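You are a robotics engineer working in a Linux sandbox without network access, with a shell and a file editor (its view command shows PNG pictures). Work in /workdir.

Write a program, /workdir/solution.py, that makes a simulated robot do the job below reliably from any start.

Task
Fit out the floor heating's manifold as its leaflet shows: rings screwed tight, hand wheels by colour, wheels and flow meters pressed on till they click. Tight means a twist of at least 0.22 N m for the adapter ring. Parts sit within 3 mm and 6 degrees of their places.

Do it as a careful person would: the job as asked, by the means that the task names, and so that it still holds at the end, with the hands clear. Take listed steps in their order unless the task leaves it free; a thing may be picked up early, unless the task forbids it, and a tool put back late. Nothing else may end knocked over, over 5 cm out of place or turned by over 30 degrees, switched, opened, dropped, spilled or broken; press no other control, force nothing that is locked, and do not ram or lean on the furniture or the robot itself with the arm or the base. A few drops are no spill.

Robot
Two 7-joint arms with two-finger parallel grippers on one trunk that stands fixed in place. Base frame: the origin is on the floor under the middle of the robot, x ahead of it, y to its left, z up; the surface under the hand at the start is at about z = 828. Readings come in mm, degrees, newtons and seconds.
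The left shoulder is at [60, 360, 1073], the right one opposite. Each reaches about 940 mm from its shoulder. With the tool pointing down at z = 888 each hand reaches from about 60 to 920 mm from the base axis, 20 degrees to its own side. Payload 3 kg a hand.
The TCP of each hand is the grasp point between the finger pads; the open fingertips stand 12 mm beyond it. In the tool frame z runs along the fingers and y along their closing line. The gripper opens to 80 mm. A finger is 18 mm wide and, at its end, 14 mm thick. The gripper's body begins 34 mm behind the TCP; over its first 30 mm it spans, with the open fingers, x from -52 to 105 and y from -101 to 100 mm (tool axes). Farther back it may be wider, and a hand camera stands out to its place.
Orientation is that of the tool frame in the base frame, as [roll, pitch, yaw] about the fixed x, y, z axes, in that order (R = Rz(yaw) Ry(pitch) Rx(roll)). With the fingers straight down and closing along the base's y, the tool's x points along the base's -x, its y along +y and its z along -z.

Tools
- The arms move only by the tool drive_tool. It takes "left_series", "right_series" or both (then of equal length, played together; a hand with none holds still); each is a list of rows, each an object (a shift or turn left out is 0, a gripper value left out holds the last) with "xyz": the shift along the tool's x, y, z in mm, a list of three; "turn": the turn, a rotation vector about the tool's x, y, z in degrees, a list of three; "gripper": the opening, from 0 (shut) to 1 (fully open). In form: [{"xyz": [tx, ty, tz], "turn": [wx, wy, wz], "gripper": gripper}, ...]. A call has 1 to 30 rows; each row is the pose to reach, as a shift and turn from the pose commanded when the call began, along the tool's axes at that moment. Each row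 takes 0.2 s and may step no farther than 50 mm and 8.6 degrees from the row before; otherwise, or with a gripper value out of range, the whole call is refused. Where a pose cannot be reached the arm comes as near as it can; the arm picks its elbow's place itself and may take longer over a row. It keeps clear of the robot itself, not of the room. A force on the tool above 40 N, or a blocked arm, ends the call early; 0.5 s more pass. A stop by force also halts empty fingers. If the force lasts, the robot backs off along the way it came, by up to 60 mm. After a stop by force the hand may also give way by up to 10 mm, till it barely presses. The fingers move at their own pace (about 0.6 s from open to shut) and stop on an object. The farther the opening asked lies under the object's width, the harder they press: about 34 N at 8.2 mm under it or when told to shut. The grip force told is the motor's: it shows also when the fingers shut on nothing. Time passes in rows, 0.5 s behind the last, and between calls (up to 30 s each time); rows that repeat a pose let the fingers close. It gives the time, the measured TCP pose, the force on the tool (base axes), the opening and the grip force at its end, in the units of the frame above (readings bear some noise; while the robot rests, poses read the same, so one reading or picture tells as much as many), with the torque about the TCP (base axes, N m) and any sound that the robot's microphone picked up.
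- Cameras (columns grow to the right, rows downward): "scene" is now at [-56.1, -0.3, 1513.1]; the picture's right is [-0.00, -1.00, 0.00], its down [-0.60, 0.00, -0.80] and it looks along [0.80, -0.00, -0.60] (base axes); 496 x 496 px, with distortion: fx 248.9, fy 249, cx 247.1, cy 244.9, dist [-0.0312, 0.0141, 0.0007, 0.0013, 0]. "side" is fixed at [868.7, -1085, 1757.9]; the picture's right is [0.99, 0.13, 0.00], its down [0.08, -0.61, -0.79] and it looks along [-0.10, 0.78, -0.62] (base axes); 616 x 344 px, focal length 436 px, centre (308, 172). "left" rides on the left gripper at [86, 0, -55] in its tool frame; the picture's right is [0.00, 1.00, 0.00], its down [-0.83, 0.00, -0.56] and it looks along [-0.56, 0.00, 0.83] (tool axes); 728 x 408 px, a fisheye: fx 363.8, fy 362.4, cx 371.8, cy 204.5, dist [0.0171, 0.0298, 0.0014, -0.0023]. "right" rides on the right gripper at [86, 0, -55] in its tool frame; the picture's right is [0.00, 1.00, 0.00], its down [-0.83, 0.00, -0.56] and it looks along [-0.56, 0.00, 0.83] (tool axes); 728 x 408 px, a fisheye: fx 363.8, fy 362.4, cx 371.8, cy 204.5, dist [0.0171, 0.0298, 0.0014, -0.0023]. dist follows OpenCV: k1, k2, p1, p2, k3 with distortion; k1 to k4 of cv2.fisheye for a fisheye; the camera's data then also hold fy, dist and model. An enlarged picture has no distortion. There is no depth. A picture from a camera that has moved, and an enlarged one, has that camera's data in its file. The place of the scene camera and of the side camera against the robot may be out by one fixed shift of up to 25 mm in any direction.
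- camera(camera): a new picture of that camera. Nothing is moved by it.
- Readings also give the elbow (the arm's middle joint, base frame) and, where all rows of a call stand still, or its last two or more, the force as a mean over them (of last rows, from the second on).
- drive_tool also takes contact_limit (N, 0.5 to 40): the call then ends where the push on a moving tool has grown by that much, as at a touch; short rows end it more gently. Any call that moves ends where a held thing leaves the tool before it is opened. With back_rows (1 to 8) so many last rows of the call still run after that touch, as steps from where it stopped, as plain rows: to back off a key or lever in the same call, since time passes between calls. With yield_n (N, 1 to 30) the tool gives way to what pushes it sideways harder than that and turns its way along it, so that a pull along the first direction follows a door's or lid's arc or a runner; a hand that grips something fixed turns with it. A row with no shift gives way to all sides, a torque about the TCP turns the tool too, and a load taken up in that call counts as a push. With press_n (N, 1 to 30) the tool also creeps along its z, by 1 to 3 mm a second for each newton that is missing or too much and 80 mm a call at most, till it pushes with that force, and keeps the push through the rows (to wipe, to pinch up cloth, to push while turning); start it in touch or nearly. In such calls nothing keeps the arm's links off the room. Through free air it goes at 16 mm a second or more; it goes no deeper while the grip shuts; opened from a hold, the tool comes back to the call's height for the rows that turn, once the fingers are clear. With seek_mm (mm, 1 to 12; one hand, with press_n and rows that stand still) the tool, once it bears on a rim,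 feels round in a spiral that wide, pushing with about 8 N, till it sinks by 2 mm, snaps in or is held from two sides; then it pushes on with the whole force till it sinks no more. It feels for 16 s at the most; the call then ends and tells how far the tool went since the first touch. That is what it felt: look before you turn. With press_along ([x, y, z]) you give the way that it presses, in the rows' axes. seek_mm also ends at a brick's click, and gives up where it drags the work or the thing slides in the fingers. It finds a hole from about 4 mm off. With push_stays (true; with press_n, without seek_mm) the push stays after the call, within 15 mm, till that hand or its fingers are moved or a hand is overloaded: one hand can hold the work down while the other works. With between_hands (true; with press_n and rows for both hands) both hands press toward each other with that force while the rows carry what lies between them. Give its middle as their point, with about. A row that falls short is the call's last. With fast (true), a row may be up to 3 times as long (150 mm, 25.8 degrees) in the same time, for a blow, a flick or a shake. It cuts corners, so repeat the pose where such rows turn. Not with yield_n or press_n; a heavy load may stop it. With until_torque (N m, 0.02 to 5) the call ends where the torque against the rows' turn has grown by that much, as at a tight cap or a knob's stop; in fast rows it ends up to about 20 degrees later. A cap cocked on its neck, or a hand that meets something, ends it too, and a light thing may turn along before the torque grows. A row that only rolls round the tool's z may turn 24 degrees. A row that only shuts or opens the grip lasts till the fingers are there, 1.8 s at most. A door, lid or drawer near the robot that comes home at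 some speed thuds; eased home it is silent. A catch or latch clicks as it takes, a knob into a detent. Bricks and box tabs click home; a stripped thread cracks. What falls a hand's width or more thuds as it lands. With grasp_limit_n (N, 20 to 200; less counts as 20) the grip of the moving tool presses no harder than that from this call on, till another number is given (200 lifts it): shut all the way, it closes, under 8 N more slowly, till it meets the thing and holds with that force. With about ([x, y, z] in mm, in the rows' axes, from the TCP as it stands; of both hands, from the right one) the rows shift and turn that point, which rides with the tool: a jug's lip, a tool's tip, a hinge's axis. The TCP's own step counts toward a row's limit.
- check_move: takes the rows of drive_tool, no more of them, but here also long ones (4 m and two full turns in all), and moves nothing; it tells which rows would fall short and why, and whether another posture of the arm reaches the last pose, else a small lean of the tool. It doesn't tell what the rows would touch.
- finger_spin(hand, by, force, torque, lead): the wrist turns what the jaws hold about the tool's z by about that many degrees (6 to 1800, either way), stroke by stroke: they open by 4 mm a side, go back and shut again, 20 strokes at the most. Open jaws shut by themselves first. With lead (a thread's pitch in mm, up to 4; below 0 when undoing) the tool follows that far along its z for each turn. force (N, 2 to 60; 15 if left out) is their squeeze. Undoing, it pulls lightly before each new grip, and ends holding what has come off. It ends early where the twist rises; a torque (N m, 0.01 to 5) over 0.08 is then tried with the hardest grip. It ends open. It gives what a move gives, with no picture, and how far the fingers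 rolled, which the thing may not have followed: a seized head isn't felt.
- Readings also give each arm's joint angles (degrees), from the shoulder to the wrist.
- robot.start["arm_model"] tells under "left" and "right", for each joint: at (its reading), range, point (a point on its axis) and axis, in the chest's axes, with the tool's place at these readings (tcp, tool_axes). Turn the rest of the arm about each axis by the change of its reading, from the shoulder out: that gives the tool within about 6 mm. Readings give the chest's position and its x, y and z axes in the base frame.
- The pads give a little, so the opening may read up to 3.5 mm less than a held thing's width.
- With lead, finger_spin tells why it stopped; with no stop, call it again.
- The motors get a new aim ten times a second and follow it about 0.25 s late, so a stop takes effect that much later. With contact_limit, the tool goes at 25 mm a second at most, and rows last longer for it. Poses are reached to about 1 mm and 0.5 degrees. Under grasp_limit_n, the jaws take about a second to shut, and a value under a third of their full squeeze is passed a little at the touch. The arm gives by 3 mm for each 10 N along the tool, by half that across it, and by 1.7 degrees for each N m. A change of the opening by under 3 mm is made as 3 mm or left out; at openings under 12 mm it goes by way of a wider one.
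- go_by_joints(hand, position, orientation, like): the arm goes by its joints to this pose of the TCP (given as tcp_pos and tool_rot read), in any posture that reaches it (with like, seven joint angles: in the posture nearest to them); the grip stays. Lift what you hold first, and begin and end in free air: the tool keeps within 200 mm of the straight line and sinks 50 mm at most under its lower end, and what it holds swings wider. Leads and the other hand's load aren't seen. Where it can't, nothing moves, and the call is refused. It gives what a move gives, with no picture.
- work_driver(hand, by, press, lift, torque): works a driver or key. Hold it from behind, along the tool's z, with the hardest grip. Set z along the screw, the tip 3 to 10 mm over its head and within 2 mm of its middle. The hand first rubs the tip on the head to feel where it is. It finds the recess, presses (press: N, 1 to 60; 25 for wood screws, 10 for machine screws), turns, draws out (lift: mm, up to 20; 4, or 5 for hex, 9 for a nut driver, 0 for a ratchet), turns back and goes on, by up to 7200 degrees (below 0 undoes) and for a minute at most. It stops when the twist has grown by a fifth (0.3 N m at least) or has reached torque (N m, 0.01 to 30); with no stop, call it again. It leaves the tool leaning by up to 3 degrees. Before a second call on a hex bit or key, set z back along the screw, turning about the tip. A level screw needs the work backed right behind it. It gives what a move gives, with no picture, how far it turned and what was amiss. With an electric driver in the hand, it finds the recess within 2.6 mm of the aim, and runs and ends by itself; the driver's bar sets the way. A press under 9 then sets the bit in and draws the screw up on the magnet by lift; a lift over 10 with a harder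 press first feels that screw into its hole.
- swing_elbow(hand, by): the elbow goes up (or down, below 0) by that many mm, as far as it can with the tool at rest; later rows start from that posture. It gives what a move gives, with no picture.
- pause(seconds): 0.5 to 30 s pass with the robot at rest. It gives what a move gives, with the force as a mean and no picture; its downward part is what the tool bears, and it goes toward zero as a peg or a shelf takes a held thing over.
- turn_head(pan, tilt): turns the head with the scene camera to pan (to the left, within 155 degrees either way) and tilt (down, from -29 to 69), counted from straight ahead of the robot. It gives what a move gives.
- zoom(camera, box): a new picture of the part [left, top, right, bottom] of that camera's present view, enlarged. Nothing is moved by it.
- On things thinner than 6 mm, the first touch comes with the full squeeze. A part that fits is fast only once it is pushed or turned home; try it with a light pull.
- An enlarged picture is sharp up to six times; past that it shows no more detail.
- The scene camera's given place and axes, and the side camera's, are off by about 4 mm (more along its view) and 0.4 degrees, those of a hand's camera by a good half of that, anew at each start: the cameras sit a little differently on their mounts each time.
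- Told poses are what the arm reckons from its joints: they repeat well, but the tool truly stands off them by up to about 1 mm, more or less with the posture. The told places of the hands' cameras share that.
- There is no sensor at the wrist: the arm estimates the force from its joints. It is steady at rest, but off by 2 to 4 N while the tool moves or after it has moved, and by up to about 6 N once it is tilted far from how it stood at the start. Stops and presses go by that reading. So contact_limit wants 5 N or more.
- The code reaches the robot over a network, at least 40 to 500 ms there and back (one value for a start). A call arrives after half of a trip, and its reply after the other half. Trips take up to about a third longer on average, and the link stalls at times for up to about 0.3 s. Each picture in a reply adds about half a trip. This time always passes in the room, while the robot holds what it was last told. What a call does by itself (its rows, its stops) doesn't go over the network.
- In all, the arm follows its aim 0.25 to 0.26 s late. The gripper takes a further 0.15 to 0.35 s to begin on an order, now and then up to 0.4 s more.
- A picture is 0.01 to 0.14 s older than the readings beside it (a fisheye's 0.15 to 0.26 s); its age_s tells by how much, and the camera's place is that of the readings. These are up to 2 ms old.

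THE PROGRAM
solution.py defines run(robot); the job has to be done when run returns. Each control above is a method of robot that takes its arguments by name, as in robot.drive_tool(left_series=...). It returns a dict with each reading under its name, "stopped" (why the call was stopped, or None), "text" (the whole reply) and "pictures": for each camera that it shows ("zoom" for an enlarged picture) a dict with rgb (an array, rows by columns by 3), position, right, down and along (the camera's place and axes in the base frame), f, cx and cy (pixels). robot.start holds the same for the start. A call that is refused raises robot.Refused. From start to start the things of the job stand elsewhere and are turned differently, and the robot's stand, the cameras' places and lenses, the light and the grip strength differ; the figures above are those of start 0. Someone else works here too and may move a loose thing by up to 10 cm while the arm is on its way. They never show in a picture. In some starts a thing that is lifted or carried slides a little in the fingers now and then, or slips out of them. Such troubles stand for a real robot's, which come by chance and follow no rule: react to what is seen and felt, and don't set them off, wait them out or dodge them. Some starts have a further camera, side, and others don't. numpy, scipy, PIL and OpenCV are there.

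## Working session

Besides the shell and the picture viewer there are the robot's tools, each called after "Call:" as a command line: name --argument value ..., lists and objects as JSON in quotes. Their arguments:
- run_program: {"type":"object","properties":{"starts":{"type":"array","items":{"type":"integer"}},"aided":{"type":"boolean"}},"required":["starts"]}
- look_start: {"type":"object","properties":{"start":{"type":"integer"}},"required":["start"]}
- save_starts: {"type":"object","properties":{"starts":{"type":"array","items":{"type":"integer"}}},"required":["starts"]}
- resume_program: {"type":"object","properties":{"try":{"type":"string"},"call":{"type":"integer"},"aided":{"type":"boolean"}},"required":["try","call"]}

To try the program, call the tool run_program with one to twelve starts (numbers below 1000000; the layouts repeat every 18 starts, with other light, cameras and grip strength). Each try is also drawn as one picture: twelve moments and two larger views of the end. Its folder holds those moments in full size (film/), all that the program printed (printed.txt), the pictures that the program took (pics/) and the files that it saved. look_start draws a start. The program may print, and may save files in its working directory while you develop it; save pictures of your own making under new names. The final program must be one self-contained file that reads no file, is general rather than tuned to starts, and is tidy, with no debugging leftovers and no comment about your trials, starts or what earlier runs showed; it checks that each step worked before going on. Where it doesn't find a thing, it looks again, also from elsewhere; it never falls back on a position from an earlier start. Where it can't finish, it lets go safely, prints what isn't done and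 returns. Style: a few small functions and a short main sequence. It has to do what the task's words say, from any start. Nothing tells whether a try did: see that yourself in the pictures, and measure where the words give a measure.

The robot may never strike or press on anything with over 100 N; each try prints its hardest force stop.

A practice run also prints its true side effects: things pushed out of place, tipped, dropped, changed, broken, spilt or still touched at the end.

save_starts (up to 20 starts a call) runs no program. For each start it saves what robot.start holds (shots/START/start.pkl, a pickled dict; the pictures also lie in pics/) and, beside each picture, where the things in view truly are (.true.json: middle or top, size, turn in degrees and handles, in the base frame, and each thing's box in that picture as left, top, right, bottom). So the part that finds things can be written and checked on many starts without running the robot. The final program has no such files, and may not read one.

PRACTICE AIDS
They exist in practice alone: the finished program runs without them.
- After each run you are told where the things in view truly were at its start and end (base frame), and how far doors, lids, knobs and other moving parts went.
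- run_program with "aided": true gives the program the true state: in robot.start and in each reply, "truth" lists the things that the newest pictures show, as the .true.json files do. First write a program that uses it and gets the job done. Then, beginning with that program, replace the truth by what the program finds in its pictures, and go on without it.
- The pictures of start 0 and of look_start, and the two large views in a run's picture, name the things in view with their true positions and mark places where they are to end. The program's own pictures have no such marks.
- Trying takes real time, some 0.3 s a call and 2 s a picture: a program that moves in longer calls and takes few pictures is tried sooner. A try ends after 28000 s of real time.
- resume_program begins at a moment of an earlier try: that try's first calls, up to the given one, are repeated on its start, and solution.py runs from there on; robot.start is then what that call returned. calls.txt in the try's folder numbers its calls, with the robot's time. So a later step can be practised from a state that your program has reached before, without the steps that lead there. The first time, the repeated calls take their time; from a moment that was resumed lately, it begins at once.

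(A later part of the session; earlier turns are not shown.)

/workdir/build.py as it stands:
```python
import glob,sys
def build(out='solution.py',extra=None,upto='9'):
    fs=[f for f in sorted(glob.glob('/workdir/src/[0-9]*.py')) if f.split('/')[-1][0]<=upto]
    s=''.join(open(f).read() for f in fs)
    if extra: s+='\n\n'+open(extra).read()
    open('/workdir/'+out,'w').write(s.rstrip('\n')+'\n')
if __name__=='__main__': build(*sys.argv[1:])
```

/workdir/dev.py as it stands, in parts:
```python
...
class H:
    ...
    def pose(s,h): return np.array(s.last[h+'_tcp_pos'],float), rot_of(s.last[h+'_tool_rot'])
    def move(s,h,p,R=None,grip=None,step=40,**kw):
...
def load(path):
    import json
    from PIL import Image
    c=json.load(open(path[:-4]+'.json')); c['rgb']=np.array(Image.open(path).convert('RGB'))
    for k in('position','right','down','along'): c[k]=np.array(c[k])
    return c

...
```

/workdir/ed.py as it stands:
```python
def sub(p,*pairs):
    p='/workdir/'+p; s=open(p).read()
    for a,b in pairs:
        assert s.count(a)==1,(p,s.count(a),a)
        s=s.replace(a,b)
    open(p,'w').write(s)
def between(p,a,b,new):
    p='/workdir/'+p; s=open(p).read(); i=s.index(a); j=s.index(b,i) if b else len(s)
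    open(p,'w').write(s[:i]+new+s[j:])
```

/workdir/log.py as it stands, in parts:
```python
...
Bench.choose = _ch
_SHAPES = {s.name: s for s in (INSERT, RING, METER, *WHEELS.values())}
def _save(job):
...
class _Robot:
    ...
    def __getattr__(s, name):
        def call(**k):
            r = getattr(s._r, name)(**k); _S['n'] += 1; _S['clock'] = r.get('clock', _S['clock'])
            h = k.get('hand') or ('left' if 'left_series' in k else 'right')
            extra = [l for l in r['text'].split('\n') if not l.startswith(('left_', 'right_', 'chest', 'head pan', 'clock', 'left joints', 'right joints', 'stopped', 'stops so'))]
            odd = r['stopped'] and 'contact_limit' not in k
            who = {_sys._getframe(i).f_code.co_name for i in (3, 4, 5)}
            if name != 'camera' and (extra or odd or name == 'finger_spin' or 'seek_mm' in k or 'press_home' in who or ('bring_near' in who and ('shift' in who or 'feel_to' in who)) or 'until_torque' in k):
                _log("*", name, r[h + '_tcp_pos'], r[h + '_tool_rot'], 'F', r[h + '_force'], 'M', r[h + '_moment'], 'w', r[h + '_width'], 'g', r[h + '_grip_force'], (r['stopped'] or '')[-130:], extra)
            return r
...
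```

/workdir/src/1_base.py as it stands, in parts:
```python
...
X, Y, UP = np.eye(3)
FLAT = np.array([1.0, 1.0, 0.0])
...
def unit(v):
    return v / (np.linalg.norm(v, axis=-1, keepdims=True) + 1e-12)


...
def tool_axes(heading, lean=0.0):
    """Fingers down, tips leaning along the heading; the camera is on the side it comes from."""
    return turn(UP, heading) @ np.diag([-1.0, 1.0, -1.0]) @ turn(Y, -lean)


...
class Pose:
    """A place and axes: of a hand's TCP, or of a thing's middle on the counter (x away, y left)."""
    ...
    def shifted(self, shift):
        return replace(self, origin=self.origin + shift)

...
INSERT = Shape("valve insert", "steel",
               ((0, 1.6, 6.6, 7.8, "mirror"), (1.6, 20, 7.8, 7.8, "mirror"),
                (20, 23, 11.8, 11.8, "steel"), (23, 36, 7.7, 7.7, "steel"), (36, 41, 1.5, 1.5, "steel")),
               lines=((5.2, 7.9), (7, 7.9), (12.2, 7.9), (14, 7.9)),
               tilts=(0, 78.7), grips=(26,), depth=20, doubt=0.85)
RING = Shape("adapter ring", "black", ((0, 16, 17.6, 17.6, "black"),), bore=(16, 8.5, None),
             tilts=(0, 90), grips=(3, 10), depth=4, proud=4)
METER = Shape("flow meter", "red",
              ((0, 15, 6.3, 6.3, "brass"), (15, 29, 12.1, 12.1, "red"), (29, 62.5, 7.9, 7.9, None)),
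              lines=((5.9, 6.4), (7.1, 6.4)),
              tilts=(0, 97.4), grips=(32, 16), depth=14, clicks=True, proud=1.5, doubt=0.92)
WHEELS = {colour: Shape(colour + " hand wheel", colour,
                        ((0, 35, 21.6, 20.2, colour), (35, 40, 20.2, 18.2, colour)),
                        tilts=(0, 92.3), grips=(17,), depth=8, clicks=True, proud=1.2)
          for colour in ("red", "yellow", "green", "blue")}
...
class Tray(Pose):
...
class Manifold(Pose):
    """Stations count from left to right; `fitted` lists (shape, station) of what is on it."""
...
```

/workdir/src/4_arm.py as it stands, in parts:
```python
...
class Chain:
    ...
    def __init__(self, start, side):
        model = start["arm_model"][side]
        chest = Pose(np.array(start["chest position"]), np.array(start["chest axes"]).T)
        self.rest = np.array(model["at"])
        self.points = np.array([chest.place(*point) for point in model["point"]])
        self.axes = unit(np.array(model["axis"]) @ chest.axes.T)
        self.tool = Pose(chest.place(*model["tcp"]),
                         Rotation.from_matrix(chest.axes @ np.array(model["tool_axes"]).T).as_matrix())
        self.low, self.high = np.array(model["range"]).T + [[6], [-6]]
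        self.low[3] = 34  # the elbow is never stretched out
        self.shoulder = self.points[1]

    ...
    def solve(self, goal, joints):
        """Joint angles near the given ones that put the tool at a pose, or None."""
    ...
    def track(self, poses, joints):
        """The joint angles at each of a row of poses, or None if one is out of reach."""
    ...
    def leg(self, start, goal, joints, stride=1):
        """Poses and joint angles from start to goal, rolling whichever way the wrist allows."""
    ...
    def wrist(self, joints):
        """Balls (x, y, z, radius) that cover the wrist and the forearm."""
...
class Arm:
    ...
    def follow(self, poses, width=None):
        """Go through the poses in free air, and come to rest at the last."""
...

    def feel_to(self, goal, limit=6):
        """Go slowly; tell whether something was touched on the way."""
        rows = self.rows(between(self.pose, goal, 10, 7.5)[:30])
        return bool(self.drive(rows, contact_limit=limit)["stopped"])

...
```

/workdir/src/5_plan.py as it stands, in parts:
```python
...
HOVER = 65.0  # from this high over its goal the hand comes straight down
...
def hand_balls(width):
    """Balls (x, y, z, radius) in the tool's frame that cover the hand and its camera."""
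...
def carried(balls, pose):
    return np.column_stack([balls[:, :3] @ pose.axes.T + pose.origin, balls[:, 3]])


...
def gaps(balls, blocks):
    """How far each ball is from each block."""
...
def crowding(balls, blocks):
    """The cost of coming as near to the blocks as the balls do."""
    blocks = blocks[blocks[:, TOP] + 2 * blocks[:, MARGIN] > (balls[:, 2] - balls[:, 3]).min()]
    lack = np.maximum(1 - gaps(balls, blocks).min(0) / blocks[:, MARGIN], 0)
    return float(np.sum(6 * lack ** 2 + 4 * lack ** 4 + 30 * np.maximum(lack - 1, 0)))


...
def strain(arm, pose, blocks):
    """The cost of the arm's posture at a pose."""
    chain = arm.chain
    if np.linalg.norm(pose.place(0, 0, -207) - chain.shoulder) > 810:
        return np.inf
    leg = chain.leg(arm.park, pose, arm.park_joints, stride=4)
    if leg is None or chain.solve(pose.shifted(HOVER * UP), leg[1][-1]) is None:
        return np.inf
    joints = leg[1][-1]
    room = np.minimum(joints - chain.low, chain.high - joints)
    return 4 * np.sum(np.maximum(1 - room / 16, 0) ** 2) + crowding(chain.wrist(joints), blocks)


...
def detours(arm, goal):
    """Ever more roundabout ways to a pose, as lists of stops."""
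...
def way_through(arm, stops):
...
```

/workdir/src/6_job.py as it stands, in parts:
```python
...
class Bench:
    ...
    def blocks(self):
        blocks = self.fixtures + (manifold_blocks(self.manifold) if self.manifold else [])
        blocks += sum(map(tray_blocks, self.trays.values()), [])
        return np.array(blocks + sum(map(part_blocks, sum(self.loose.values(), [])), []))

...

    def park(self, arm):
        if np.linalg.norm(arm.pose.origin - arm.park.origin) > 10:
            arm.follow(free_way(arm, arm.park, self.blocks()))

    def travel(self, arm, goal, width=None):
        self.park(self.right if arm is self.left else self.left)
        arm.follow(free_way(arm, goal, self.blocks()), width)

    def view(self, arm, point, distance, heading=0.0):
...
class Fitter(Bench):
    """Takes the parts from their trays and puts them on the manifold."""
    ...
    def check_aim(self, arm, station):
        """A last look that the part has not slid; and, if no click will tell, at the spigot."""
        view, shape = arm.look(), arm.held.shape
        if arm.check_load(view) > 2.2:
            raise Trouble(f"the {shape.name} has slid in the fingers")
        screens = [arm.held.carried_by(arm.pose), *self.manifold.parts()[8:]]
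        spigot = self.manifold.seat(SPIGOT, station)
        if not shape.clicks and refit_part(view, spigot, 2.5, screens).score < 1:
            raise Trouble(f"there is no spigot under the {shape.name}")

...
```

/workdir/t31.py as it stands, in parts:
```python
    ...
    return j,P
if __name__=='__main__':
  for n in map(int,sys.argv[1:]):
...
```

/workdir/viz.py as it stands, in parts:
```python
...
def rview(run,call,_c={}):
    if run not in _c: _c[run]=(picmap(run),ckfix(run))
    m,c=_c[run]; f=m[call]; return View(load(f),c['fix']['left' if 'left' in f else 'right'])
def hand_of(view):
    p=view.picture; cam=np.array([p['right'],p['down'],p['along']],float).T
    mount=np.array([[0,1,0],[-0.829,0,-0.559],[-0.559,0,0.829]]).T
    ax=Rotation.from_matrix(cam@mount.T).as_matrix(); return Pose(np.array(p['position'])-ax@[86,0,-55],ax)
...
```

```bash
cd /workdir && python3 - <<'E'
from ed import *
sub('src/4_arm.py',('self.low[3] = 34  #','self.low[3] = 39  #'),
('''    def feel_to(self''','''    def bend_elbow(self):
        """A straight elbow might fold the wrong way, so bend it by its joints."""
        if self.joints[3] < self.chain.low[3] - 5:
            goal = self.pose.shifted(40 * unit((self.chain.shoulder - self.pose.origin) * FLAT) + 20 * UP)
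            like = self.chain.solve(goal, np.clip(self.joints, self.chain.low, self.chain.high))
            angles = Rotation.from_matrix(goal.axes).as_euler("xyz", degrees=True)
            if like is not None:
                self.call(self.robot.go_by_joints, hand=self.side, position=goal.origin.tolist(),
                          orientation=angles.tolist(), like=like.tolist())

    def feel_to(self'''))
sub('src/5_plan.py',('''    if leg is None or chain.solve(pose.shifted(HOVER * UP), leg[1][-1]) is None:
        return np.inf
    joints = leg[1][-1]
    room = np.minimum(joints - chain.low, chain.high - joints)
    return 4 * np.sum(np.maximum(1 - room / 16, 0) ** 2) + crowding(chain.wrist(joints), blocks)
''','''    track = leg and chain.track([pose, pose.shifted(HOVER * UP)], leg[1][-1])
    if not track:
        return np.inf
    room = np.minimum(track - chain.low, chain.high - track).min(0)
    return 4 * np.sum(np.maximum(1 - room / 16, 0) ** 2) + crowding(chain.wrist(track[0]), blocks)
'''))
sub('src/6_job.py',('''            arm.follow(free_way(arm, arm.park, self.blocks()))
''','''            self.move(arm, arm.park)
'''),('''        arm.follow(free_way(arm, goal, self.blocks()), width)
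''','''        self.move(arm, goal, width)
'''),('''    def park(self, arm):''','''    def move(self, arm, goal, width=None):
        arm.bend_elbow()
        arm.follow(free_way(arm, goal, self.blocks()), width)

    def park(self, arm):'''),
('''        """A last look that the part has not slid; and, if no click will tell, at the spigot."""''','''        """A last look that the part has not slid; and that an insert is over its spigot."""'''),
('if not shape.clicks and refit_part','if shape is INSERT and refit_part'))
sub('src/1_base.py',('depth=4, proud=4','depth=10, proud=4'))
sub('log.py',("'g', r[h + '_grip_force'],","'g', r[h + '_grip_force'], 'q4', r[h + '_joint angles'][3],"),("name == 'finger_spin'","name == 'go_by_joints'"),
('_SHAPES = {','''_free_way = free_way
def free_way(arm, goal, blocks):
    try: return _free_way(arm, goal, blocks)
    except Trouble:
        _pk.dump((arm.side, arm.joints, arm.pose.origin, arm.pose.axes, arm.width, goal.origin, goal.axes, blocks), open(f"way_{_S['n']}.pkl", "wb")); raise
_SHAPES = {'''))
E
cat > t35.py <<'E'
from viz import *
SH={s.name:s for s in (INSERT,RING,METER,*WHEELS.values())}
class Fake: pass
def job_at(run,n):
    c=pickle.load(open(f'runs/{run}/ck_{n}.pkl','rb')); r=Fake(); r.start=c['start']; j=Fitter(r); vars(j).update(c['plain'])
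    j.manifold=Manifold(*c['m'],fitted=tuple((SH[n],k) for n,k in c['fitted']))
    for a in j.arms:
        a.fix=c['fix'][a.side]; o,ax,col=c['trays'][a.side]; j.trays[a]=Tray(o,ax,name=col)
    return j
def put(arm,pose):
    arm.joints=arm.chain.leg(arm.park,pose,arm.park_joints)[1][-1]; arm.pose=pose
def explain(arm,goal,blocks):
    balls=hand_balls(arm.width)
    for stops in detours(arm,goal):
        way=way_through(arm,stops)
        if not way: print('unreachable'); continue
        room=np.array([gaps(np.vstack([carried(balls,p),arm.chain.wrist(q)]),blocks).min(0) for p,q in zip(*way)])
        wanted=np.minimum(room[[0,-1]].min(0),25); lack=(wanted-room.min(0))/np.maximum(wanted,5); k=lack.argmax()
        print(len(way[0]),lack.max().round(2),k,blocks[k].round(),room[:,k].round(),'q7',way[1][0][6].round(),way[1][-1][6].round())
if __name__=='__main__':
    j=job_at('030_start44',111); L=j.left
    put(L,hand_of(rview('030_start44',115))); print(L.pose.origin,L.pose.heading,L.pose.lean,L.joints)
    explain(L,Pose(np.array([757.9,493.4,870+65]),tool_axes(60)),j.blocks())
E
python3 t35.py
```

```text
[823.83 525.54 966.84] -19.834132491627244 0.45953077900032874 [ -5.55  53.02 -12.79  53.58  11.04  74.23 -36.15]
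12 4.42 9 [ 730.  790.    1.   -0.   76.  200.    0. 1083.   16.    2.] [  7.  -3. -17. -23. -23. -21. -16.  -1.   9.  22.  34.  36.] q7 -36.0 39.0
14 2.61 9 [ 730.  790.    1.   -0.   76.  200.    0. 1083.   16.    2.] [  7. -11.  -7.  -7.  -6.  -6.  -9.  -6.   3.  13.  23.  31.  37.  36.] q7 -36.0 38.0
14 3.62 9 [ 730.  790.    1.   -0.   76.  200.    0. 1083.   16.    2.] [  7.   3.  -7. -14. -18. -17. -17. -17. -17. -12.  -7.  -1.  20.  36.] q7 -36.0 39.0
17 1.96 9 [ 730.  790.    1.   -0.   76.  200.    0. 1083.   16.    2.] [ 7.  7.  7.  1. -6. -7. -3.  0. 12. 26. 32. 34. 40. 49. 41. 37. 36.] q7 -36.0 39.0
19 1.65 9 [ 730.  790.    1.   -0.   76.  200.    0. 1083.   16.    2.] [ 7.  7.  7. -4.  2.  2.  1. 12. 23. 32. 42. 44. 43. 43. 45. 49. 41. 37. 36.] q7 -36.0 39.0
19 1.97 9 [ 730.  790.    1.   -0.   76.  200.    0. 1083.   16.    2.] [ 7.  7.  7.  3.  2. -6. -5. -4. -6. -7. -5.  2.  8. 13. 21. 49. 41. 37. 36.] q7 -36.0 39.0
17 2.14 9 [ 730.  790.    1.   -0.   76.  200.    0. 1083.   16.    2.] [ 7. -6. -8. -8. -3. 13. 27. 39. 47. 51. 58. 67. 75. 80. 62. 44. 36.] q7 -36.0 39.0
19 2.14 9 [ 730.  790.    1.   -0.   76.  200.    0. 1083.   16.    2.] [ 7. -6. -8.  2. 29. 35. 44. 55. 66. 72. 73. 73. 75. 78. 80. 80. 62. 44. 36.] q7 -36.0 40.0
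19 2.14 9 [ 730.  790.    1.   -0.   76.  200.    0. 1083.   16.    2.] [ 7. -6. -8. -6. -3. -3.  5. 13. 21. 22. 19. 17. 19. 23. 51. 80. 62. 44. 36.] q7 -36.0 39.0
21 2.08 9 [ 730.  790.    1.   -0.   76.  200.    0. 1083.   16.    2.] [  7.  -7.  -7.   8.  45.  60.  76.  88.  99. 106. 114. 122. 130. 135. 138. 141. 114.  91.  69.  47.  36.] q7 -36.0 41.0
23 2.08 9 [ 730.  790.    1.   -0.   76.  200.    0. 1083.   16.    2.] [  7.  -7.  -7.   8.  45.  76. 107. 115. 125. 135. 140. 141. 143. 146. 148. 147. 144. 141. 114.  91.  69.  47.  36.] q7 -36.0 42.0
23 2.08 9 [ 730.  790.    1.   -0.   76.  200.    0. 1083.   16.    2.] [  7.  -7.  -7.   8.  45.  55.  66.  70.  75.  77.  79.  81.  84.  84.  83.  80. 110. 141. 114.  91.  69.  47.  36.] q7 -36.0 40.0
21 1.12 9 [ 730.  790.    1.   -0.   76.  200.    0. 1083.   16.    2.] [  7.   1.  -1.  12.  29.  31.  42.  51.  62.  71.  78.  86.  95. 101. 105. 107.  89.  73.  57.  41.  36.] q7 -36.0 40.0
23 1.12 9 [ 730.  790.    1.   -0.   76.  200.    0. 1083.   16.    2.] [  7.   1.  -1.  12.  29.  40.  71.  79.  89.  99. 104. 106. 107. 110. 112. 113. 110. 107.  89.  73.  57.  41.  36.] q7 -36.0 41.0
23 1.12 9 [ 730.  790.    1.   -0.   76.  200.    0. 1083.   16.    2.] [  7.   1.  -1.  12.  29.  28.  30.  34.  39.  44.  46.  45.  48.  50.  51.  50.  77. 107.  89.  73.  57.  41.  36.] q7 -36.0 39.0
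26 2.45 9 [ 730.  790.    1.   -0.   76.  200.    0. 1083.   16.    2.] [  7.  -6. -10.   0.  35.  69. 104. 139. 154. 170. 182. 188. 197. 206. 213. 217. 220. 225. 228. 194. 160. 128.  99.  75.  50.  36.] q7 -36.0 44.0
28 2.45 9 [ 730.  790.    1.   -0.   76.  200.    0. 1083.   16.    2.] [  7.  -6. -10.   0.  35.  69. 104. 139. 170. 205. 215. 228. 232. 233. 236. 240. 239. 236. 233. 232. 228. 194. 160. 128.  99.  75.  50.  36.] q7 -36.0 45.0
28 2.45 9 [ 730.  790.    1.   -0.   76.  200.    0. 1083.   16.    2.] [  7.  -6. -10.   0.  35.  69. 104. 139. 148. 157. 163. 165. 167. 170. 172. 170. 167. 165. 164. 196. 228. 194. 160. 128.  99.  75.  50.  36.] q7 -36.0 43.0
37 2.45 9 [ 730.  790.    1.   -0.   76.  200.    0. 1083.   16.    2.] [  7.  -6. -10.   0.  35.  69. 104. 139. 171. 206. 245. 285. 327. 370. 380. 392. 395. 397. 400. 402. 399. 396. 394. 388. 377. 367. 328. 292. 258. 228. 194. 160. 128.
  99.  75.  50.  36.] q7 -36.0 50.0
```

```bash
cd /workdir && python3 - <<'E'
from ed import *
between('src/5_plan.py','def detours(','def way_through(','''def detours(arm, goal):
    """Ever more roundabout ways to a pose, as lists of stops."""
    def aloft(pose):
        inward = unit((arm.chain.shoulder - pose.origin) * FLAT)
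        return pose.shifted(back * inward - right * Y + max(height - pose.origin[2], 0) * UP)

    for height, back, right in ((0, 0, 0), (1020, 0, 0), (1020, 50, 0), (1000, 0, 70), (1060, 120, 0),
                                (1060, 50, 120), (1110, 50, 0), (1110, 200, 80)):
        start, end = aloft(arm.pose), aloft(goal)
        yield [start, end, goal]
        yield [start, Pose(end.origin, start.axes), end, goal]
        yield [start, Pose(start.origin, end.axes), end, goal]
    home = arm.park
    yield [start, Pose(home.origin, start.axes), home, Pose(home.origin, end.axes), end, goal]


''')
E
python3 t35.py | cut -c1-12 | tr '\n' '|'; echo; (python3 t17.py 2 8 12 14 16 13 17 4 5 > o1.txt & sleep 3; python3 t17.py 0 1 3 6 7 9 10 11 15 > o2.txt; wait); cat o1.txt o2.txt
```

```text
[823.83 525.|12 4.42 9 [ |14 2.61 9 [ |14 3.62 9 [ |17 1.96 9 [ |19 1.65 9 [ |19 1.97 9 [ |17 2.14 9 [ |19 2.14 9 [ |19 2.14 9 [ |17 0.0 9 [ 7|19 0.0 9 [ 7|19 1.68 6 [1|21 2.08 9 [ |23 2.08 9 [ |23 2.08 9 [ |22 0.0 9 [ 7|24 0.0 9 [ 7|24 0.0 9 [ 7|21 1.12 9 [ |23 1.12 9 [ |23 1.12 9 [ |27 1.87 9 [ |29 1.87 9 [ |29 1.87 9 [ |38 1.87 9 [ | 145. 115.  |
2 far930 hook - 0.0/0 3.6(h-12,s36) 1.5(h-12,s24) 1.5(h-12,s24) 0.7(h60,s12) | 6.3(h-0,s36) 1.4(h-0,s24) 1.4(h-72,s12) 5.7(h60,s12) | screw 2/10,3/15 5/20,1/5 -,0/0 -,0/0 | 0.4(h24,s12) 0.4(h-0,s12) 0.1(h-24,s-0) 0.1(h-24,s-0) | 0.2(h-0,s-0) 0.2(h-12,s-0) 0.2(h-12,s-0) pinch 14.7(h-18,s-180) | 21
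8 far951 hook 0.1/7 - 1.5(h-0,s24) 0.4(h-0,s12) 0.5(h48,s12) 3.6(h96,s12) | 1.4(h-0,s24) 0.3(h-0,s12) 0.6(h72,s12) 0.3(h-72,s-0) | screw 1/0,- 1/5,- 2/10,- 5/20,3/15 | 7.4(h120,s-45) 3.2(h-24,s36) 1.4(h12,s24) 0.5(h12,s12) | 1.5(h-0,s24) 9.4(h-130,s45) 15.1(h101,s45) pinch 14.6(h-57,s-97) | 18
12 far897 hook 1.3/14 0.3/7 1.5(h-0,s24) 1.5(h-0,s24) 0.4(h-0,s12) 0.4(h12,s12) | 1.4(h-0,s24) 1.2(h-0,s12) 0.6(h-72,s12) 0.6(h72,s-0) | screw 1/5,- 2/10,4/20 5/20,1/5 -,0/0 | 1.4(h24,s24) 0.8(h24,s12) 0.4(h-0,s12) 0.1(h-0,s-0) | 0.4(h-0,s12) 0.2(h-0,s-0) 0.2(h-0,s-0) pinch 10.6(h2,s180) | 21
14 far945 hook - 0.1/7 5.8(h-24,s45) 3.4(h-0,s36) 1.5(h-12,s24) 0.7(h-0,s12) | 8.0(h-96,s-45) 4.6(h-12,s24) 1.6(h-72,s24) 5.4(h24,s12) | screw 3/15,- -,3/15 -,1/5 -,0/0 | 1.4(h-0,s24) 0.5(h-36,s12) 0.4(h-0,s12) 0.1(h-0,s-0) | 0.3(h-12,s-0) pinch 1.3(h11,s-97) pinch 5.3(h16,s-97) pinch 5.7(h15,s-97) | 15
16 far943 hook 0.0/0 - 0.4(h-0,s12) 0.4(h-0,s12) 0.2(h-0,s-0) 0.5(h-36,s12) | 0.3(h-0,s12) 0.3(h-0,s12) 0.3(h-72,s-0) 0.5(h96,s-0) | screw 0/0,- 0/0,- 1/5,6/20 2/15,1/5 | 6.2(h84,s-45) 3.6(h-60,s24) 1.4(h-0,s24) 0.4(h24,s12) | 1.5(h-0,s24) 0.4(h-0,s12) 0.2(h-0,s-0) pinch 11.5(h-77,s97) | 19
13 far857  0.2(h-0,s-0) 0.2(h-0,s-0) 0.2(h-12,s-0) 31.5(h-120,s-51) | 0.0(h-0,s-0) 0.0(h12,s-0) 0.2(h-60,s-0) 1.4(h96,s12) | screw 0/0,- 0/0,4/20 0/0,0/0 0/0,0/0 | 1.4(h24,s24) 0.8(h-60,s12) 0.1(h12,s-0) 0.0(h12,s-0) | 0.4(h-0,s12) 0.2(h-0,s-0) 0.2(h12,s-0) pinch 3.2(h-40,s-180) | 19
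17 far852  0.4(h-0,s12) 0.2(h-0,s-0) 0.4(h-12,s12) 0.6(h-36,s12) | 0.3(h-0,s-0) 0.0(h-0,s-0) 0.3(h-72,s-0) 1.2(h84,s-0) | screw 1/0,- 0/0,5/20 0/0,2/10 1/5,1/0 | 1.4(h12,s24) 1.4(h-60,s12) 0.4(h-12,s12) 0.4(h12,s12) | 0.4(h-0,s12) 0.2(h-0,s-0) 11.2(h-30,s51) pinch 3.0(h-9,s-180) | 18
4 far863  0.2(h-0,s-0) 0.2(h-0,s-0) 0.2(h-0,s-0) 0.4(h-24,s12) | 0.0(h-0,s-0) 0.0(h-0,s-0) 0.2(h-60,s-0) 1.1(h60,s12) | screw 1/5,- 0/0,6/20 0/0,1/5 0/0,0/0 | 1.6(h-0,s24) 1.0(h-0,s12) 0.4(h12,s12) 0.0(h12,s-0) | pinch 0.6(h-36,s-97) pinch 5.5(h58,s97) pinch 12.3(h11,s97) pinch 9.5(h-7,s180) | 15
5 far860  0.2(h-0,s-0) 0.2(h-0,s-0) 0.2(h-0,s-0) 0.2(h-0,s-0) | 0.0(h24,s-0) 0.0(h-0,s-0) 0.2(h-48,s-0) 0.3(h72,s-0) | screw 1/0,- 0/0,6/20 0/0,1/5 0/0,0/0 | 1.5(h36,s24) 1.1(h60,s12) 0.4(h-0,s12) 0.0(h12,s-0) | 0.4(h-0,s12) 0.2(h-0,s-0) 13.0(h-146,s51) pinch 5.6(h74,s-97) | 18
0 far834  1.5(h-0,s24) 0.4(h-0,s12) 0.2(h-0,s-0) 0.4(h-48,s-0) | 1.4(h-0,s24) 0.4(h-0,s12) 0.2(h-48,s-0) 0.3(h72,s-0) | screw 4/20,4/20 0/0,1/5 2/10,0/0 -,0/0 | 0.5(h12,s12) 0.5(h36,s12) 0.1(h12,s-0) 0.1(h-0,s-0) | 0.2(h-0,s-0) 9.8(h76,s51) pinch 7.7(h22,s180) pinch 8.9(h67,s-97) | 18
1 far834  0.4(h-0,s12) 0.2(h-0,s-0) 0.2(h-0,s-0) 0.2(h-0,s-0) | 0.3(h-0,s12) 0.0(h-0,s-0) 0.2(h-60,s-0) 0.3(h72,s-0) | screw 0/0,- 0/0,2/10 0/0,0/0 2/15,0/0 | 1.4(h24,s24) 0.9(h-60,s12) 0.0(h-0,s-0) 0.1(h36,s-0) | 0.2(h-0,s-0) pinch 4.8(h14,s97) 16.3(h99,s51) 17.2(h-117,s45) | 19
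3 far833  1.5(h-0,s24) 0.4(h-12,s12) 0.2(h-0,s-0) 0.4(h-12,s12) | 1.4(h-12,s24) 0.3(h-0,s12) 0.2(h-0,s-0) 0.4(h72,s-0) | screw 8/20,9/20 1/0,1/5 2/10,0/0 -,1/0 | 0.5(h-12,s12) 0.5(h-36,s12) 0.1(h-0,s-0) 0.1(h-0,s-0) | 0.2(h-0,s-0) 0.2(h-0,s-0) 7.6(h-150,s45) pinch 8.2(h82,s97) | 19
6 far869  0.2(h-0,s-0) 0.2(h-0,s-0) 0.4(h-0,s12) 0.4(h60,s-0) | 0.0(h-0,s-0) 0.0(h-0,s-0) 0.3(h72,s-0) 0.3(h-72,s-0) | screw 0/0,- 0/0,- 0/0,2/10 0/0,0/0 | 2.7(h12,s24) 1.5(h48,s24) 0.4(h-12,s12) 0.1(h12,s-0) | 0.4(h-0,s12) 0.2(h-0,s-0) 11.7(h-130,s51) pinch 5.8(h73,s97) | 19
7 far770  0.2(h-0,s-0) 0.2(h-0,s-0) 0.2(h-0,s-0) 0.2(h-0,s-0) | 0.1(h-36,s-0) 0.0(h-0,s-0) 0.3(h-72,s-0) 0.3(h-60,s-0) | screw 0/0,0/0 0/0,0/0 0/0,0/0 0/0,0/0 | 0.0(h24,s-0) 0.1(h36,s-0) 0.1(h-12,s-0) 0.2(h-24,s-0) | 0.2(h-0,s-0) 0.2(h-0,s-0) 0.2(h-0,s-0) 23.0(h85,s51) | 19
9 far889  3.4(h-12,s36) 1.5(h-12,s24) 0.4(h-12,s12) 0.4(h-12,s12) | 5.6(h-36,s-45) 1.4(h-0,s24) 0.5(h-60,s12) 0.6(h-60,s12) | screw 1/5,2/10 4/20,1/0 -,0/0 -,0/0 | 0.4(h-12,s12) 0.4(h-24,s12) 0.1(h-24,s-0) 0.1(h-0,s-0) | 0.2(h-12,s-0) pinch 8.3(h6,s-97) 13.3(h-86,s51) pinch 9.7(h5,s180) | 17
10 far870  2.7(h-12,s24) 1.5(h-0,s24) 0.4(h-12,s12) 0.4(h-0,s12) | 2.3(h-0,s24) 1.4(h24,s24) 0.7(h72,s12) 1.3(h-24,s-0) | screw 0/0,1/10 2/10,0/0 -,0/0 -,0/0 | 0.4(h-24,s12) 0.1(h24,s-0) 0.1(h-36,s-0) 0.1(h-0,s-0) | 0.2(h-0,s-0) 0.2(h-12,s-0) 0.2(h-12,s-0) pinch 7.1(h-74,s97) | 22
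11 far822  0.5(h-12,s12) 0.4(h-0,s12) 0.2(h-12,s-0) 0.5(h12,s-0) | 0.5(h24,s12) 0.3(h-0,s12) 0.1(h-48,s-0) 0.4(h72,s-0) | screw 0/0,0/0 0/0,0/0 1/5,0/0 6/20,0/0 | 0.0(h-0,s-0) 0.1(h-36,s-0) 0.2(h-48,s-0) 0.1(h-0,s-0) | 0.2(h-12,s-0) 0.2(h-12,s-0) 0.2(h-0,s-0) 7.3(h-151,s45) | 20
15 far865  1.8(h-12,s24) 0.7(h-12,s12) 0.4(h-0,s12) 0.4(h-48,s-0) | 1.6(h-12,s24) 0.5(h-0,s12) 0.5(h-60,s12) 0.2(h-60,s-0) | screw 0/0,0/0 1/5,0/0 6/20,0/0 -,0/0 | 0.1(h-24,s-0) 0.1(h-12,s-0) 0.2(h36,s-0) 0.1(h-0,s-0) | 0.2(h-0,s-0) 11.5(h-175,s51) 12.2(h61,s45) 13.0(h96,s45) | 17
```

```bash
cd /workdir && python3 build.py solution.py log.py && python3 -c "import solution"
```

```text
(no output)
```

Call:
run_program --starts '[31,35]'

```text
start 31: the program ran to its end; ended at 668 s after 414 calls; force stops 0; side effects: none; picture: runs/032_start31/film.png
truly, at the start (base frame, mm): heating manifold middle [651.0, 122.0, 868.0], turned -92.0 degrees; valve insert middle [735.0, 572.0, 852.0], turned 133.0 degrees; valve insert middle [745.0, 357.0, 852.0], turned -110.0 degrees; valve insert middle [676.0, 441.0, 852.0], turned 143.0 degrees; valve insert middle [689.0, 359.0, 852.0], turned -46.0 degrees; adapter ring middle [650.0, 549.0, 840.0], turned 137.0 degrees; red hand wheel middle [615.0, -107.0, 852.0], turned -88.0 degrees; flow meter middle [702.0, -230.0, 844.0], turned 107.0 degrees; adapter ring middle [620.0, 480.0, 840.0], turned -86.0 degrees; yellow hand wheel middle [722.0, -175.0, 852.0], turned -88.0 degrees; flow meter middle [693.0, -295.0, 863.0], turned -88.0 degrees; adapter ring middle [624.0, 417.0, 840.0], turned -86.0 degrees; green hand wheel middle [601.0, -180.0, 852.0], turned 167.0 degrees; flow meter middle [651.0, -243.0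, 863.0], turned -88.0 degrees; adapter ring middle [628.0, 353.0, 840.0], turned -86.0 degrees; blue hand wheel middle [680.0, -102.0, 852.0], turned -153.0 degrees
truly, at the end (base frame, mm): heating manifold middle [651.0, 122.0, 868.0], turned -92.0 degrees; valve insert middle [694.0, 151.0, 908.0], turned -141.0 degrees; valve insert middle [692.0, 90.0, 908.0], turned -110.0 degrees; valve insert middle [688.0, 27.0, 908.0], turned 119.0 degrees; valve insert middle [693.0, 393.0, 844.0], turned -70.0 degrees; adapter ring middle [650.0, 549.0, 840.0], turned 137.0 degrees; red hand wheel middle [615.0, -107.0, 852.0], turned -88.0 degrees; flow meter middle [702.0, -230.0, 844.0], turned 107.0 degrees; adapter ring middle [620.0, 481.0, 840.0], turned -86.0 degrees; yellow hand wheel middle [722.0, -175.0, 852.0], turned -88.0 degrees; flow meter middle [693.0, -295.0, 863.0], turned -88.0 degrees; adapter ring middle [624.0, 417.0, 840.0], turned -86.0 degrees; green hand wheel middle [601.0, -180.0, 852.0], turned 167.0 degrees; flow meter middle [651.0, -243.0, 863.0], turned -88.0 degrees; adapter ring middle [628.0, 353.0, 840.0], turned -86.0 degrees; blue hand wheel middle [680.0, -102.0, 852.0], turned -153.0 degrees
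TROUBLE 39 pick the fingers have not got the valve insert
TROUBLE 128 put_in there is no spigot under the valve insert
TROUBLE 137 put_in there is no spigot under the valve insert
TROUBLE 215 put_in there is no spigot under the valve insert
TROUBLE 228 put_in the valve insert has slid in the fingers
TROUBLE 261 put_in there is no spigot under the valve insert
TROUBLE 274 put_in there is no spigot under the valve insert
TROUBLE 306 put_in there is no spigot under the valve insert
TROUBLE 319 put_in there is no spigot under the valve insert
TROUBLE 354 put_in there is no spigot under the valve insert
TROUBLE 368 put_in there is no spigot under the valve insert
TROUBLE 403 put_in there is no spigot under the valve insert
Stopped, because there is no spigot under the valve insert. Not done: valve insert at station 1, adapter ring at station 4, adapter ring at station 3, adapter ring at station 2, adapter ring at station 1, tightening at station 1, tightening at station 2, tightening at station 3, tightening at station 4, red hand wheel at station 1, yellow hand wheel at station 2, green hand wheel at station 3, blue hand wheel at station 4, flow meter at station 1, flow meter at station 2, flow meter at station 3, flow meter at station 4.
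real 742 cpu 69 sim 668.1

start 35: the program ran to its end; ended at 1498 s after 897 calls; force stops 0; side effects: none; picture: runs/032_start35/film.png
truly, at the start (base frame, mm): heating manifold middle [695.0, 80.0, 868.0], turned -80.0 degrees; valve insert middle [568.0, 378.0, 852.0], turned -138.0 degrees; valve insert middle [665.0, 301.0, 852.0], turned -40.0 degrees; valve insert middle [741.0, 458.0, 852.0], turned -163.0 degrees; valve insert middle [739.0, 312.0, 852.0], turned -44.0 degrees; adapter ring middle [575.0, 502.0, 840.0], turned 118.0 degrees; red hand wheel middle [646.0, -156.0, 852.0], turned 60.0 degrees; flow meter middle [741.0, -297.0, 844.0], turned 81.0 degrees; adapter ring middle [608.0, 438.0, 840.0], turned -91.0 degrees; yellow hand wheel middle [722.0, -221.0, 852.0], turned -85.0 degrees; flow meter middle [699.0, -341.0, 863.0], turned -85.0 degrees; adapter ring middle [637.0, 368.0, 840.0], turned -138.0 degrees; green hand wheel middle [636.0, -233.0, 852.0], turned 158.0 degrees; flow meter middle [654.0, -292.0, 863.0], turned -85.0 degrees; adapter ring middle [606.0, 310.0, 840.0], turned -91.0 degrees; blue hand wheel middle [716.0, -148.0, 852.0], turned -85.0 degrees
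truly, at the end (base frame, mm): heating manifold middle [693.0, 83.0, 868.0], turned -80.0 degrees; valve insert middle [751.0, 0.0, 908.0], turned -157.0 degrees; valve insert middle [740.0, 60.0, 908.0], turned -62.0 degrees; valve insert middle [718.0, 182.0, 908.0], turned -175.0 degrees; valve insert middle [729.0, 121.0, 908.0], turned -28.0 degrees; adapter ring middle [718.0, 182.0, 908.0], turned 29.0 degrees; red hand wheel middle [718.0, 182.0, 927.0], turned 78.0 degrees; flow meter middle [674.0, -15.0, 909.0], turned -127.0 degrees; adapter ring middle [740.0, 60.0, 908.0], turned -128.0 degrees; yellow hand wheel middle [729.0, 121.0, 927.0], turned 24.0 degrees; flow meter middle [641.0, 168.0, 909.0], turned -55.0 degrees; adapter ring middle [751.0, -1.0, 908.0], turned -176.0 degrees; green hand wheel middle [740.0, 60.0, 927.0], turned -139.0 degrees; flow meter middle [652.0, 107.0, 909.0], turned -55.0 degrees; adapter ring middle [729.0, 121.0, 908.0], turned 178.0 degrees; blue hand wheel middle [751.0, -1.0, 927.0], turned -46.0 degrees
TROUBLE 115 pick the valve insert is no longer where it was
TROUBLE 164 put_in there is no spigot under the valve insert
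TROUBLE 176 put_in there is no spigot under the valve insert
TROUBLE 322 pick the fingers have not got the adapter ring
TROUBLE 336 pick the fingers have not got the adapter ring
TROUBLE 347 pick the fingers have not got the adapter ring
TROUBLE 709 put_in the flow meter sits badly in the fingers
real 2195 cpu 92 sim 1497.6
```

```bash
cd /workdir; sed -n '/^\[ 10[0-9]/,/^\[ 27[0-9]/p' runs/032_start31/log.txt | cut -c1-200 | head -110
```

```text
[ 100  150]   set_jaws 31 w30.9 F[-0.4  2.   1.2]
[ 103  154]   view_manifold <[650.7 122.  828. ] y-2.5 s1.93>
[ 103  154]   see/confirm d[-0.1  0.   0. ] turn 0.0 s1.35
[ 103  154] -- done step 4
[ 103  154] fit valve insert 1
[ 107  160]   inspect <valve insert [747.6 408.7 839.7] t79 b-154 s1.03>
[ 107  160]   survey ada[619. 481.]t0:2.07 ada[624. 417.]t0:2.04 ada[628. 353.]t0:2.01 ada[650. 549.]t0:2.01 val[734. 572.]t0:1.35 val[748. 409.]t79:1.03
[ 107  160]   pick left <opt 30.9 at [734.1 572.3 872.5] h-120 lean51 span15+16>
[ 110  169]     see/pick d[0.7 0.1 0. ] turn 0.0 s1.93
[ 114  175]     feel_to False miss [-0.5  0.1  0.1] F[2.2 0.2 0.3]
[ 118  180]     set_jaws 0 w13.8 F[ 2.6  0.4 -0.5]
[ 119  181]   put_in left 1
[ 119  181]     choose fit the valve insert <opt 3.4 at [694.  151.1 928.5] h70 lean51 span15+10>
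[ 122  188]     view_manifold <[650.4 122.8 828. ] y-2.7 s1.70>
[ 122  188]     see/held d[0.2 0.2 0.2] foot[0.1 0.1 0. ] turn 0.7 s0.41
[ 122  188]     choose fit the valve insert <opt 3.3 at [693.6 151.2 928.6] h70 lean50 span15+10>
[ 126  196]     feel_to False miss [0.2 0.1 0.3] F[-1.5  2.1  1.3]
[ 128  197]     see/held d[-0.1 -0.1 -0.6] foot[ 0.1  0.2 -0.6] turn -0.9 s0.42
[ 128  197]     see/check_aim d[-3.9 -3.9  0. ] turn 0.0 s0.00
[ 128  197]     TROUBLE there is no spigot under the valve insert
[ 129  199] fit valve insert 1
[ 129  199]   put_in left 1
[ 129  199]     choose fit the valve insert <opt 3.5 at [693.8 151.7 929.2] h90 lean51 span15+10>
[ 131  202]     view_manifold <[650.5 122.4 828. ] y-2.5 s1.71>
[ 131  202]     see/held d[ 0.2  0.2 -0. ] foot[0.3 0.3 0.2] turn -0.6 s0.46
[ 131  202]     choose fit the valve insert <opt 3.6 at [693.9 151.5 929.4] h90 lean52 span15+10>
[ 134  209]     feel_to False miss [0.4 0.9 0.3] F[-0.5  1.3  0.5]
[ 137  211]     see/held d[ 0.   0.6 -0.5] foot[ 0.   1.3 -0.5] turn -2.0 s0.44
[ 137  211]     see/check_aim d[-3.9 -3.9  0. ] turn 0.0 s0.00
[ 137  211]     TROUBLE there is no spigot under the valve insert
[ 138  213] fit valve insert 1
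[ 138  213]   lay_down left
[ 141  218]     see/held d[-0.3 -0.   0.1] foot[-0.7 -0.  -0.4] turn 1.7 s0.60
[ 141  218]     choose lay the valve insert down <opt 3.2 at [614.3 448.9 873.6] h-20 lean52 span15+10>
[ 144  228]     feel_to False miss [-0.5  0.   1.5] F[-0.3  1.7  4.4]
[ 146  231]     set_jaws 31 w31.8 F[0.1 0.7 0.3]
[ 151  239]   inspect <valve insert [747.5 407.9 839.7] t79 b-156 s0.99>
[ 151  239]   survey val[613. 449.]t0:1.80 ada[650. 549.]t0:2.06 ada[628. 353.]t0:1.99 ada[620. 482.]t0:1.98 ada[624. 417.]t0:1.90 val[747. 408.]t79:0.99
[ 151  239]   pick left <opt 0.2 at [613.  448.9 870. ] h-0 lean0 span15+16>
[ 153  242]     see/pick d[-0.1  0.1  0. ] turn 0.0 s1.64
[ 157  248]     feel_to False miss [ 0.1  0.6 -0.2] F[-0.3  1.4  0.4]
[ 159  251]     set_jaws 0 w13.7 F[0.5 2.3 1.5]
[ 160  252]   put_in left 1
[ 160  252]     choose fit the valve insert <opt 0.0 at [693.9 151.5 926. ] h-10 lean0 span15+10>
[ 162  254]     view_manifold <[650.2 122.7 828. ] y-2.5 s1.94>
[ 162  254]     see/held d[ 0.4 -0.1  0.4] foot[ 0.  -0.   0.4] turn 0.9 s0.50
[ 162  254]     choose fit the valve insert <opt 0.0 at [692.9 152.  925.6] h-10 lean1 span15+10>
[ 167  262]     feel_to False miss [ 0.2  0.  -0.3] F[ 0.   1.8 -0.8]
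[ 171  265]     see/held d[-0.   0.  -0.4] foot[-0.4  0.1 -0.4] turn 1.1 s0.52
[ 171  265]     see/check_aim d[ 0.7 -0.1  0. ] turn 0.0 s1.75
[ 172  267]     feel_to True miss [ 0.7 -0.4  7.1] F[0.2 1.8 0.7]
[ 174  270]   set_jaws 31 w30.9 F[0.  1.7 0.4]
[ 177  273]   view_manifold <[650.3 122.2 828. ] y-2.6 s1.86>
[ 177  273]   see/confirm d[-0.6  0.2  0. ] turn 0.0 s1.37
[ 177  273] -- done step 5
[ 177  273] fit valve insert 0
[ 181  279]   inspect <valve insert [747.5 408.3 839.7] t79 b-155 s1.01>
[ 181  279]   survey ada[620. 482.]t0:2.09 ada[624. 417.]t0:2.08 ada[650. 549.]t0:2.04 ada[628. 353.]t0:2.00 val[748. 408.]t79:1.01
[ 181  279]   nudge left <valve insert [747.5 408.3 839.7] t79 b-155 s1.01>
[ 181  279]     choose push the valve insert free <opt 9.1 at [761.4 418.2 858.9] h30 lean20 span0+0>
[ 186  291]     feel_to False miss [-0.8 -0.2  0.5] F[0.2 1.7 1.6]
[ 190  296]     feel_to False miss [-0.1 -0.4  0.4] F[0.9 1.2 1.6]
[ 195  303]   inspect <valve insert [731.  390.2 839.7] t79 b171 s1.04>
[ 195  303]   survey ada[649. 549.]t0:2.06 ada[623. 417.]t0:2.04 ada[618. 481.]t0:2.04 ada[627. 354.]t0:1.91 val[731. 390.]t79:1.04
[ 195  303]   pick left <opt 7.8 at [693.3 395.9 855.6] h-17 lean30 span15+16>
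[ 197  306]     see/pick d[ 0.9 -0.4  0. ] turn 2.0 s1.11
[ 201  312]     feel_to False miss [-0.3  0.1  0.2] F[-0.2  0.6  0.6]
[ 205  317]     set_jaws 0 w13.7 F[0.4 0.1 0.3]
[ 206  318]   put_in left 0
[ 206  318]     choose fit the valve insert <opt 3.3 at [699.5 205.7 928.5] h-80 lean51 span15+10>
[ 208  320]     view_manifold <[650.8 122.4 828. ] y-2.5 s1.57>
[ 208  320]     see/held d[-0.4  0.4 -0.8] foot[-0.4  0.4 -0.8] turn -0.0 s0.26
[ 208  320]     choose fit the valve insert <opt 3.3 at [700.1 205.  928.6] h-80 lean51 span15+10>
[ 211  328]     feel_to False miss [-0.1  0.   0.3] F[ 3.3  0.8 -0.6]
[ 215  331]     see/held d[ 0.  -0.2  0.2] foot[-0.1  0.4  0.2] turn 1.7 s0.30
[ 215  331]     see/check_aim d[-3.9 -3.9  0. ] turn 0.0 s0.00
[ 215  331]     TROUBLE there is no spigot under the valve insert
[ 216  332] fit valve insert 0
[ 216  332]   put_in left 0
[ 216  332]     choose fit the valve insert <opt 3.2 at [696.6 221.8 928.6] h80 lean49 span15+10>
[ 219  339]     view_manifold <[650.5 122.6 828. ] y-2.6 s1.62>
[ 219  339]     see/held d[-0.4 -0.4 -0.9] foot[-0.1 -0.1 -0.5] turn -1.5 s0.34
[ 219  339]     choose fit the valve insert <opt 3.4 at [696.6 223.5 928.6] h80 lean51 span15+10>
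[ 224  348]     feel_to False miss [0.1 0.  0.5] F[-2.1  2.2  0.2]
[ 228  351]     see/held d[0.1 1.  6.2] foot[0.5 3.  6.3] turn -5.8 s0.39
[ 228  351]     TROUBLE the valve insert has slid in the fingers
[ 229  352] fit valve insert 0
[ 229  352]   lay_down left
[ 231  357]     see/held d[ 0.6 -0.   0.1] foot[ 0.6 -0.   0. ] turn 0.1 s0.28
[ 231  357]     choose lay the valve insert down <opt 1.5 at [677.1 453.4 855.7] h8 lean22 span15+10>
[ 234  367]     feel_to True miss [-0.3  0.3  2.9] F[1.1 0.5 2. ]
[ 236  369]     set_jaws 31 w31.5 F[1.4 0.2 1.3]
[ 241  376]   inspect <valve insert [713.4 456.6 839.7] t79 b-165 s1.04>
[ 241  376]   survey ada[620. 481.]t0:2.07 ada[624. 417.]t0:2.05 ada[650. 549.]t0:2.04 ada[628. 354.]t0:1.92 val[713. 457.]t79:1.04
[ 241  376]   pick left <opt 4.8 at [676.1 446.7 853.5] h15 lean28 span15+16>
[ 243  379]     see/pick d[1.1 0.7 0. ] turn 0.6 s1.13
[ 247  385]     feel_to False miss [ 0.7 -0.6 -0.2] F[0.1 1.  0.7]
[ 251  390]     set_jaws 0 w13.8 F[0.3 0.  0.7]
[ 252  391]   put_in left 0
[ 252  391]     choose fit the valve insert <opt 3.4 at [695.6 207.8 928.5] h-100 lean51 span15+10>
[ 254  395]     view_manifold <[651.  122.8 828. ] y-2.5 s1.65>
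[ 254  395]     see/held d[-0.2  0.2 -0.4] foot[-0.5  0.5 -0.9] turn 1.9 s0.53
[ 254  395]     choose fit the valve insert <opt 3.2 at [696.  208.1 928.8] h-100 lean49 span15+10>
[ 257  402]     feel_to False miss [-0.4 -0.3  0. ] F[3.1 0.  0.7]
[ 261  406]     see/held d[-0.1 -0.6 -0.4] foot[-0.1 -0.4 -0.4] turn 0.4 s0.71
[ 261  406]     see/check_aim d[-3.9 -3.9  0. ] turn 0.0 s0.00
[ 261  406]     TROUBLE there is no spigot under the valve insert
[ 262  407] fit valve insert 0
[ 262  407]   put_in left 0
[ 262  407]     choose fit the valve insert <opt 3.2 at [696.1 219.  929.2] h100 lean49 span15+10>
```

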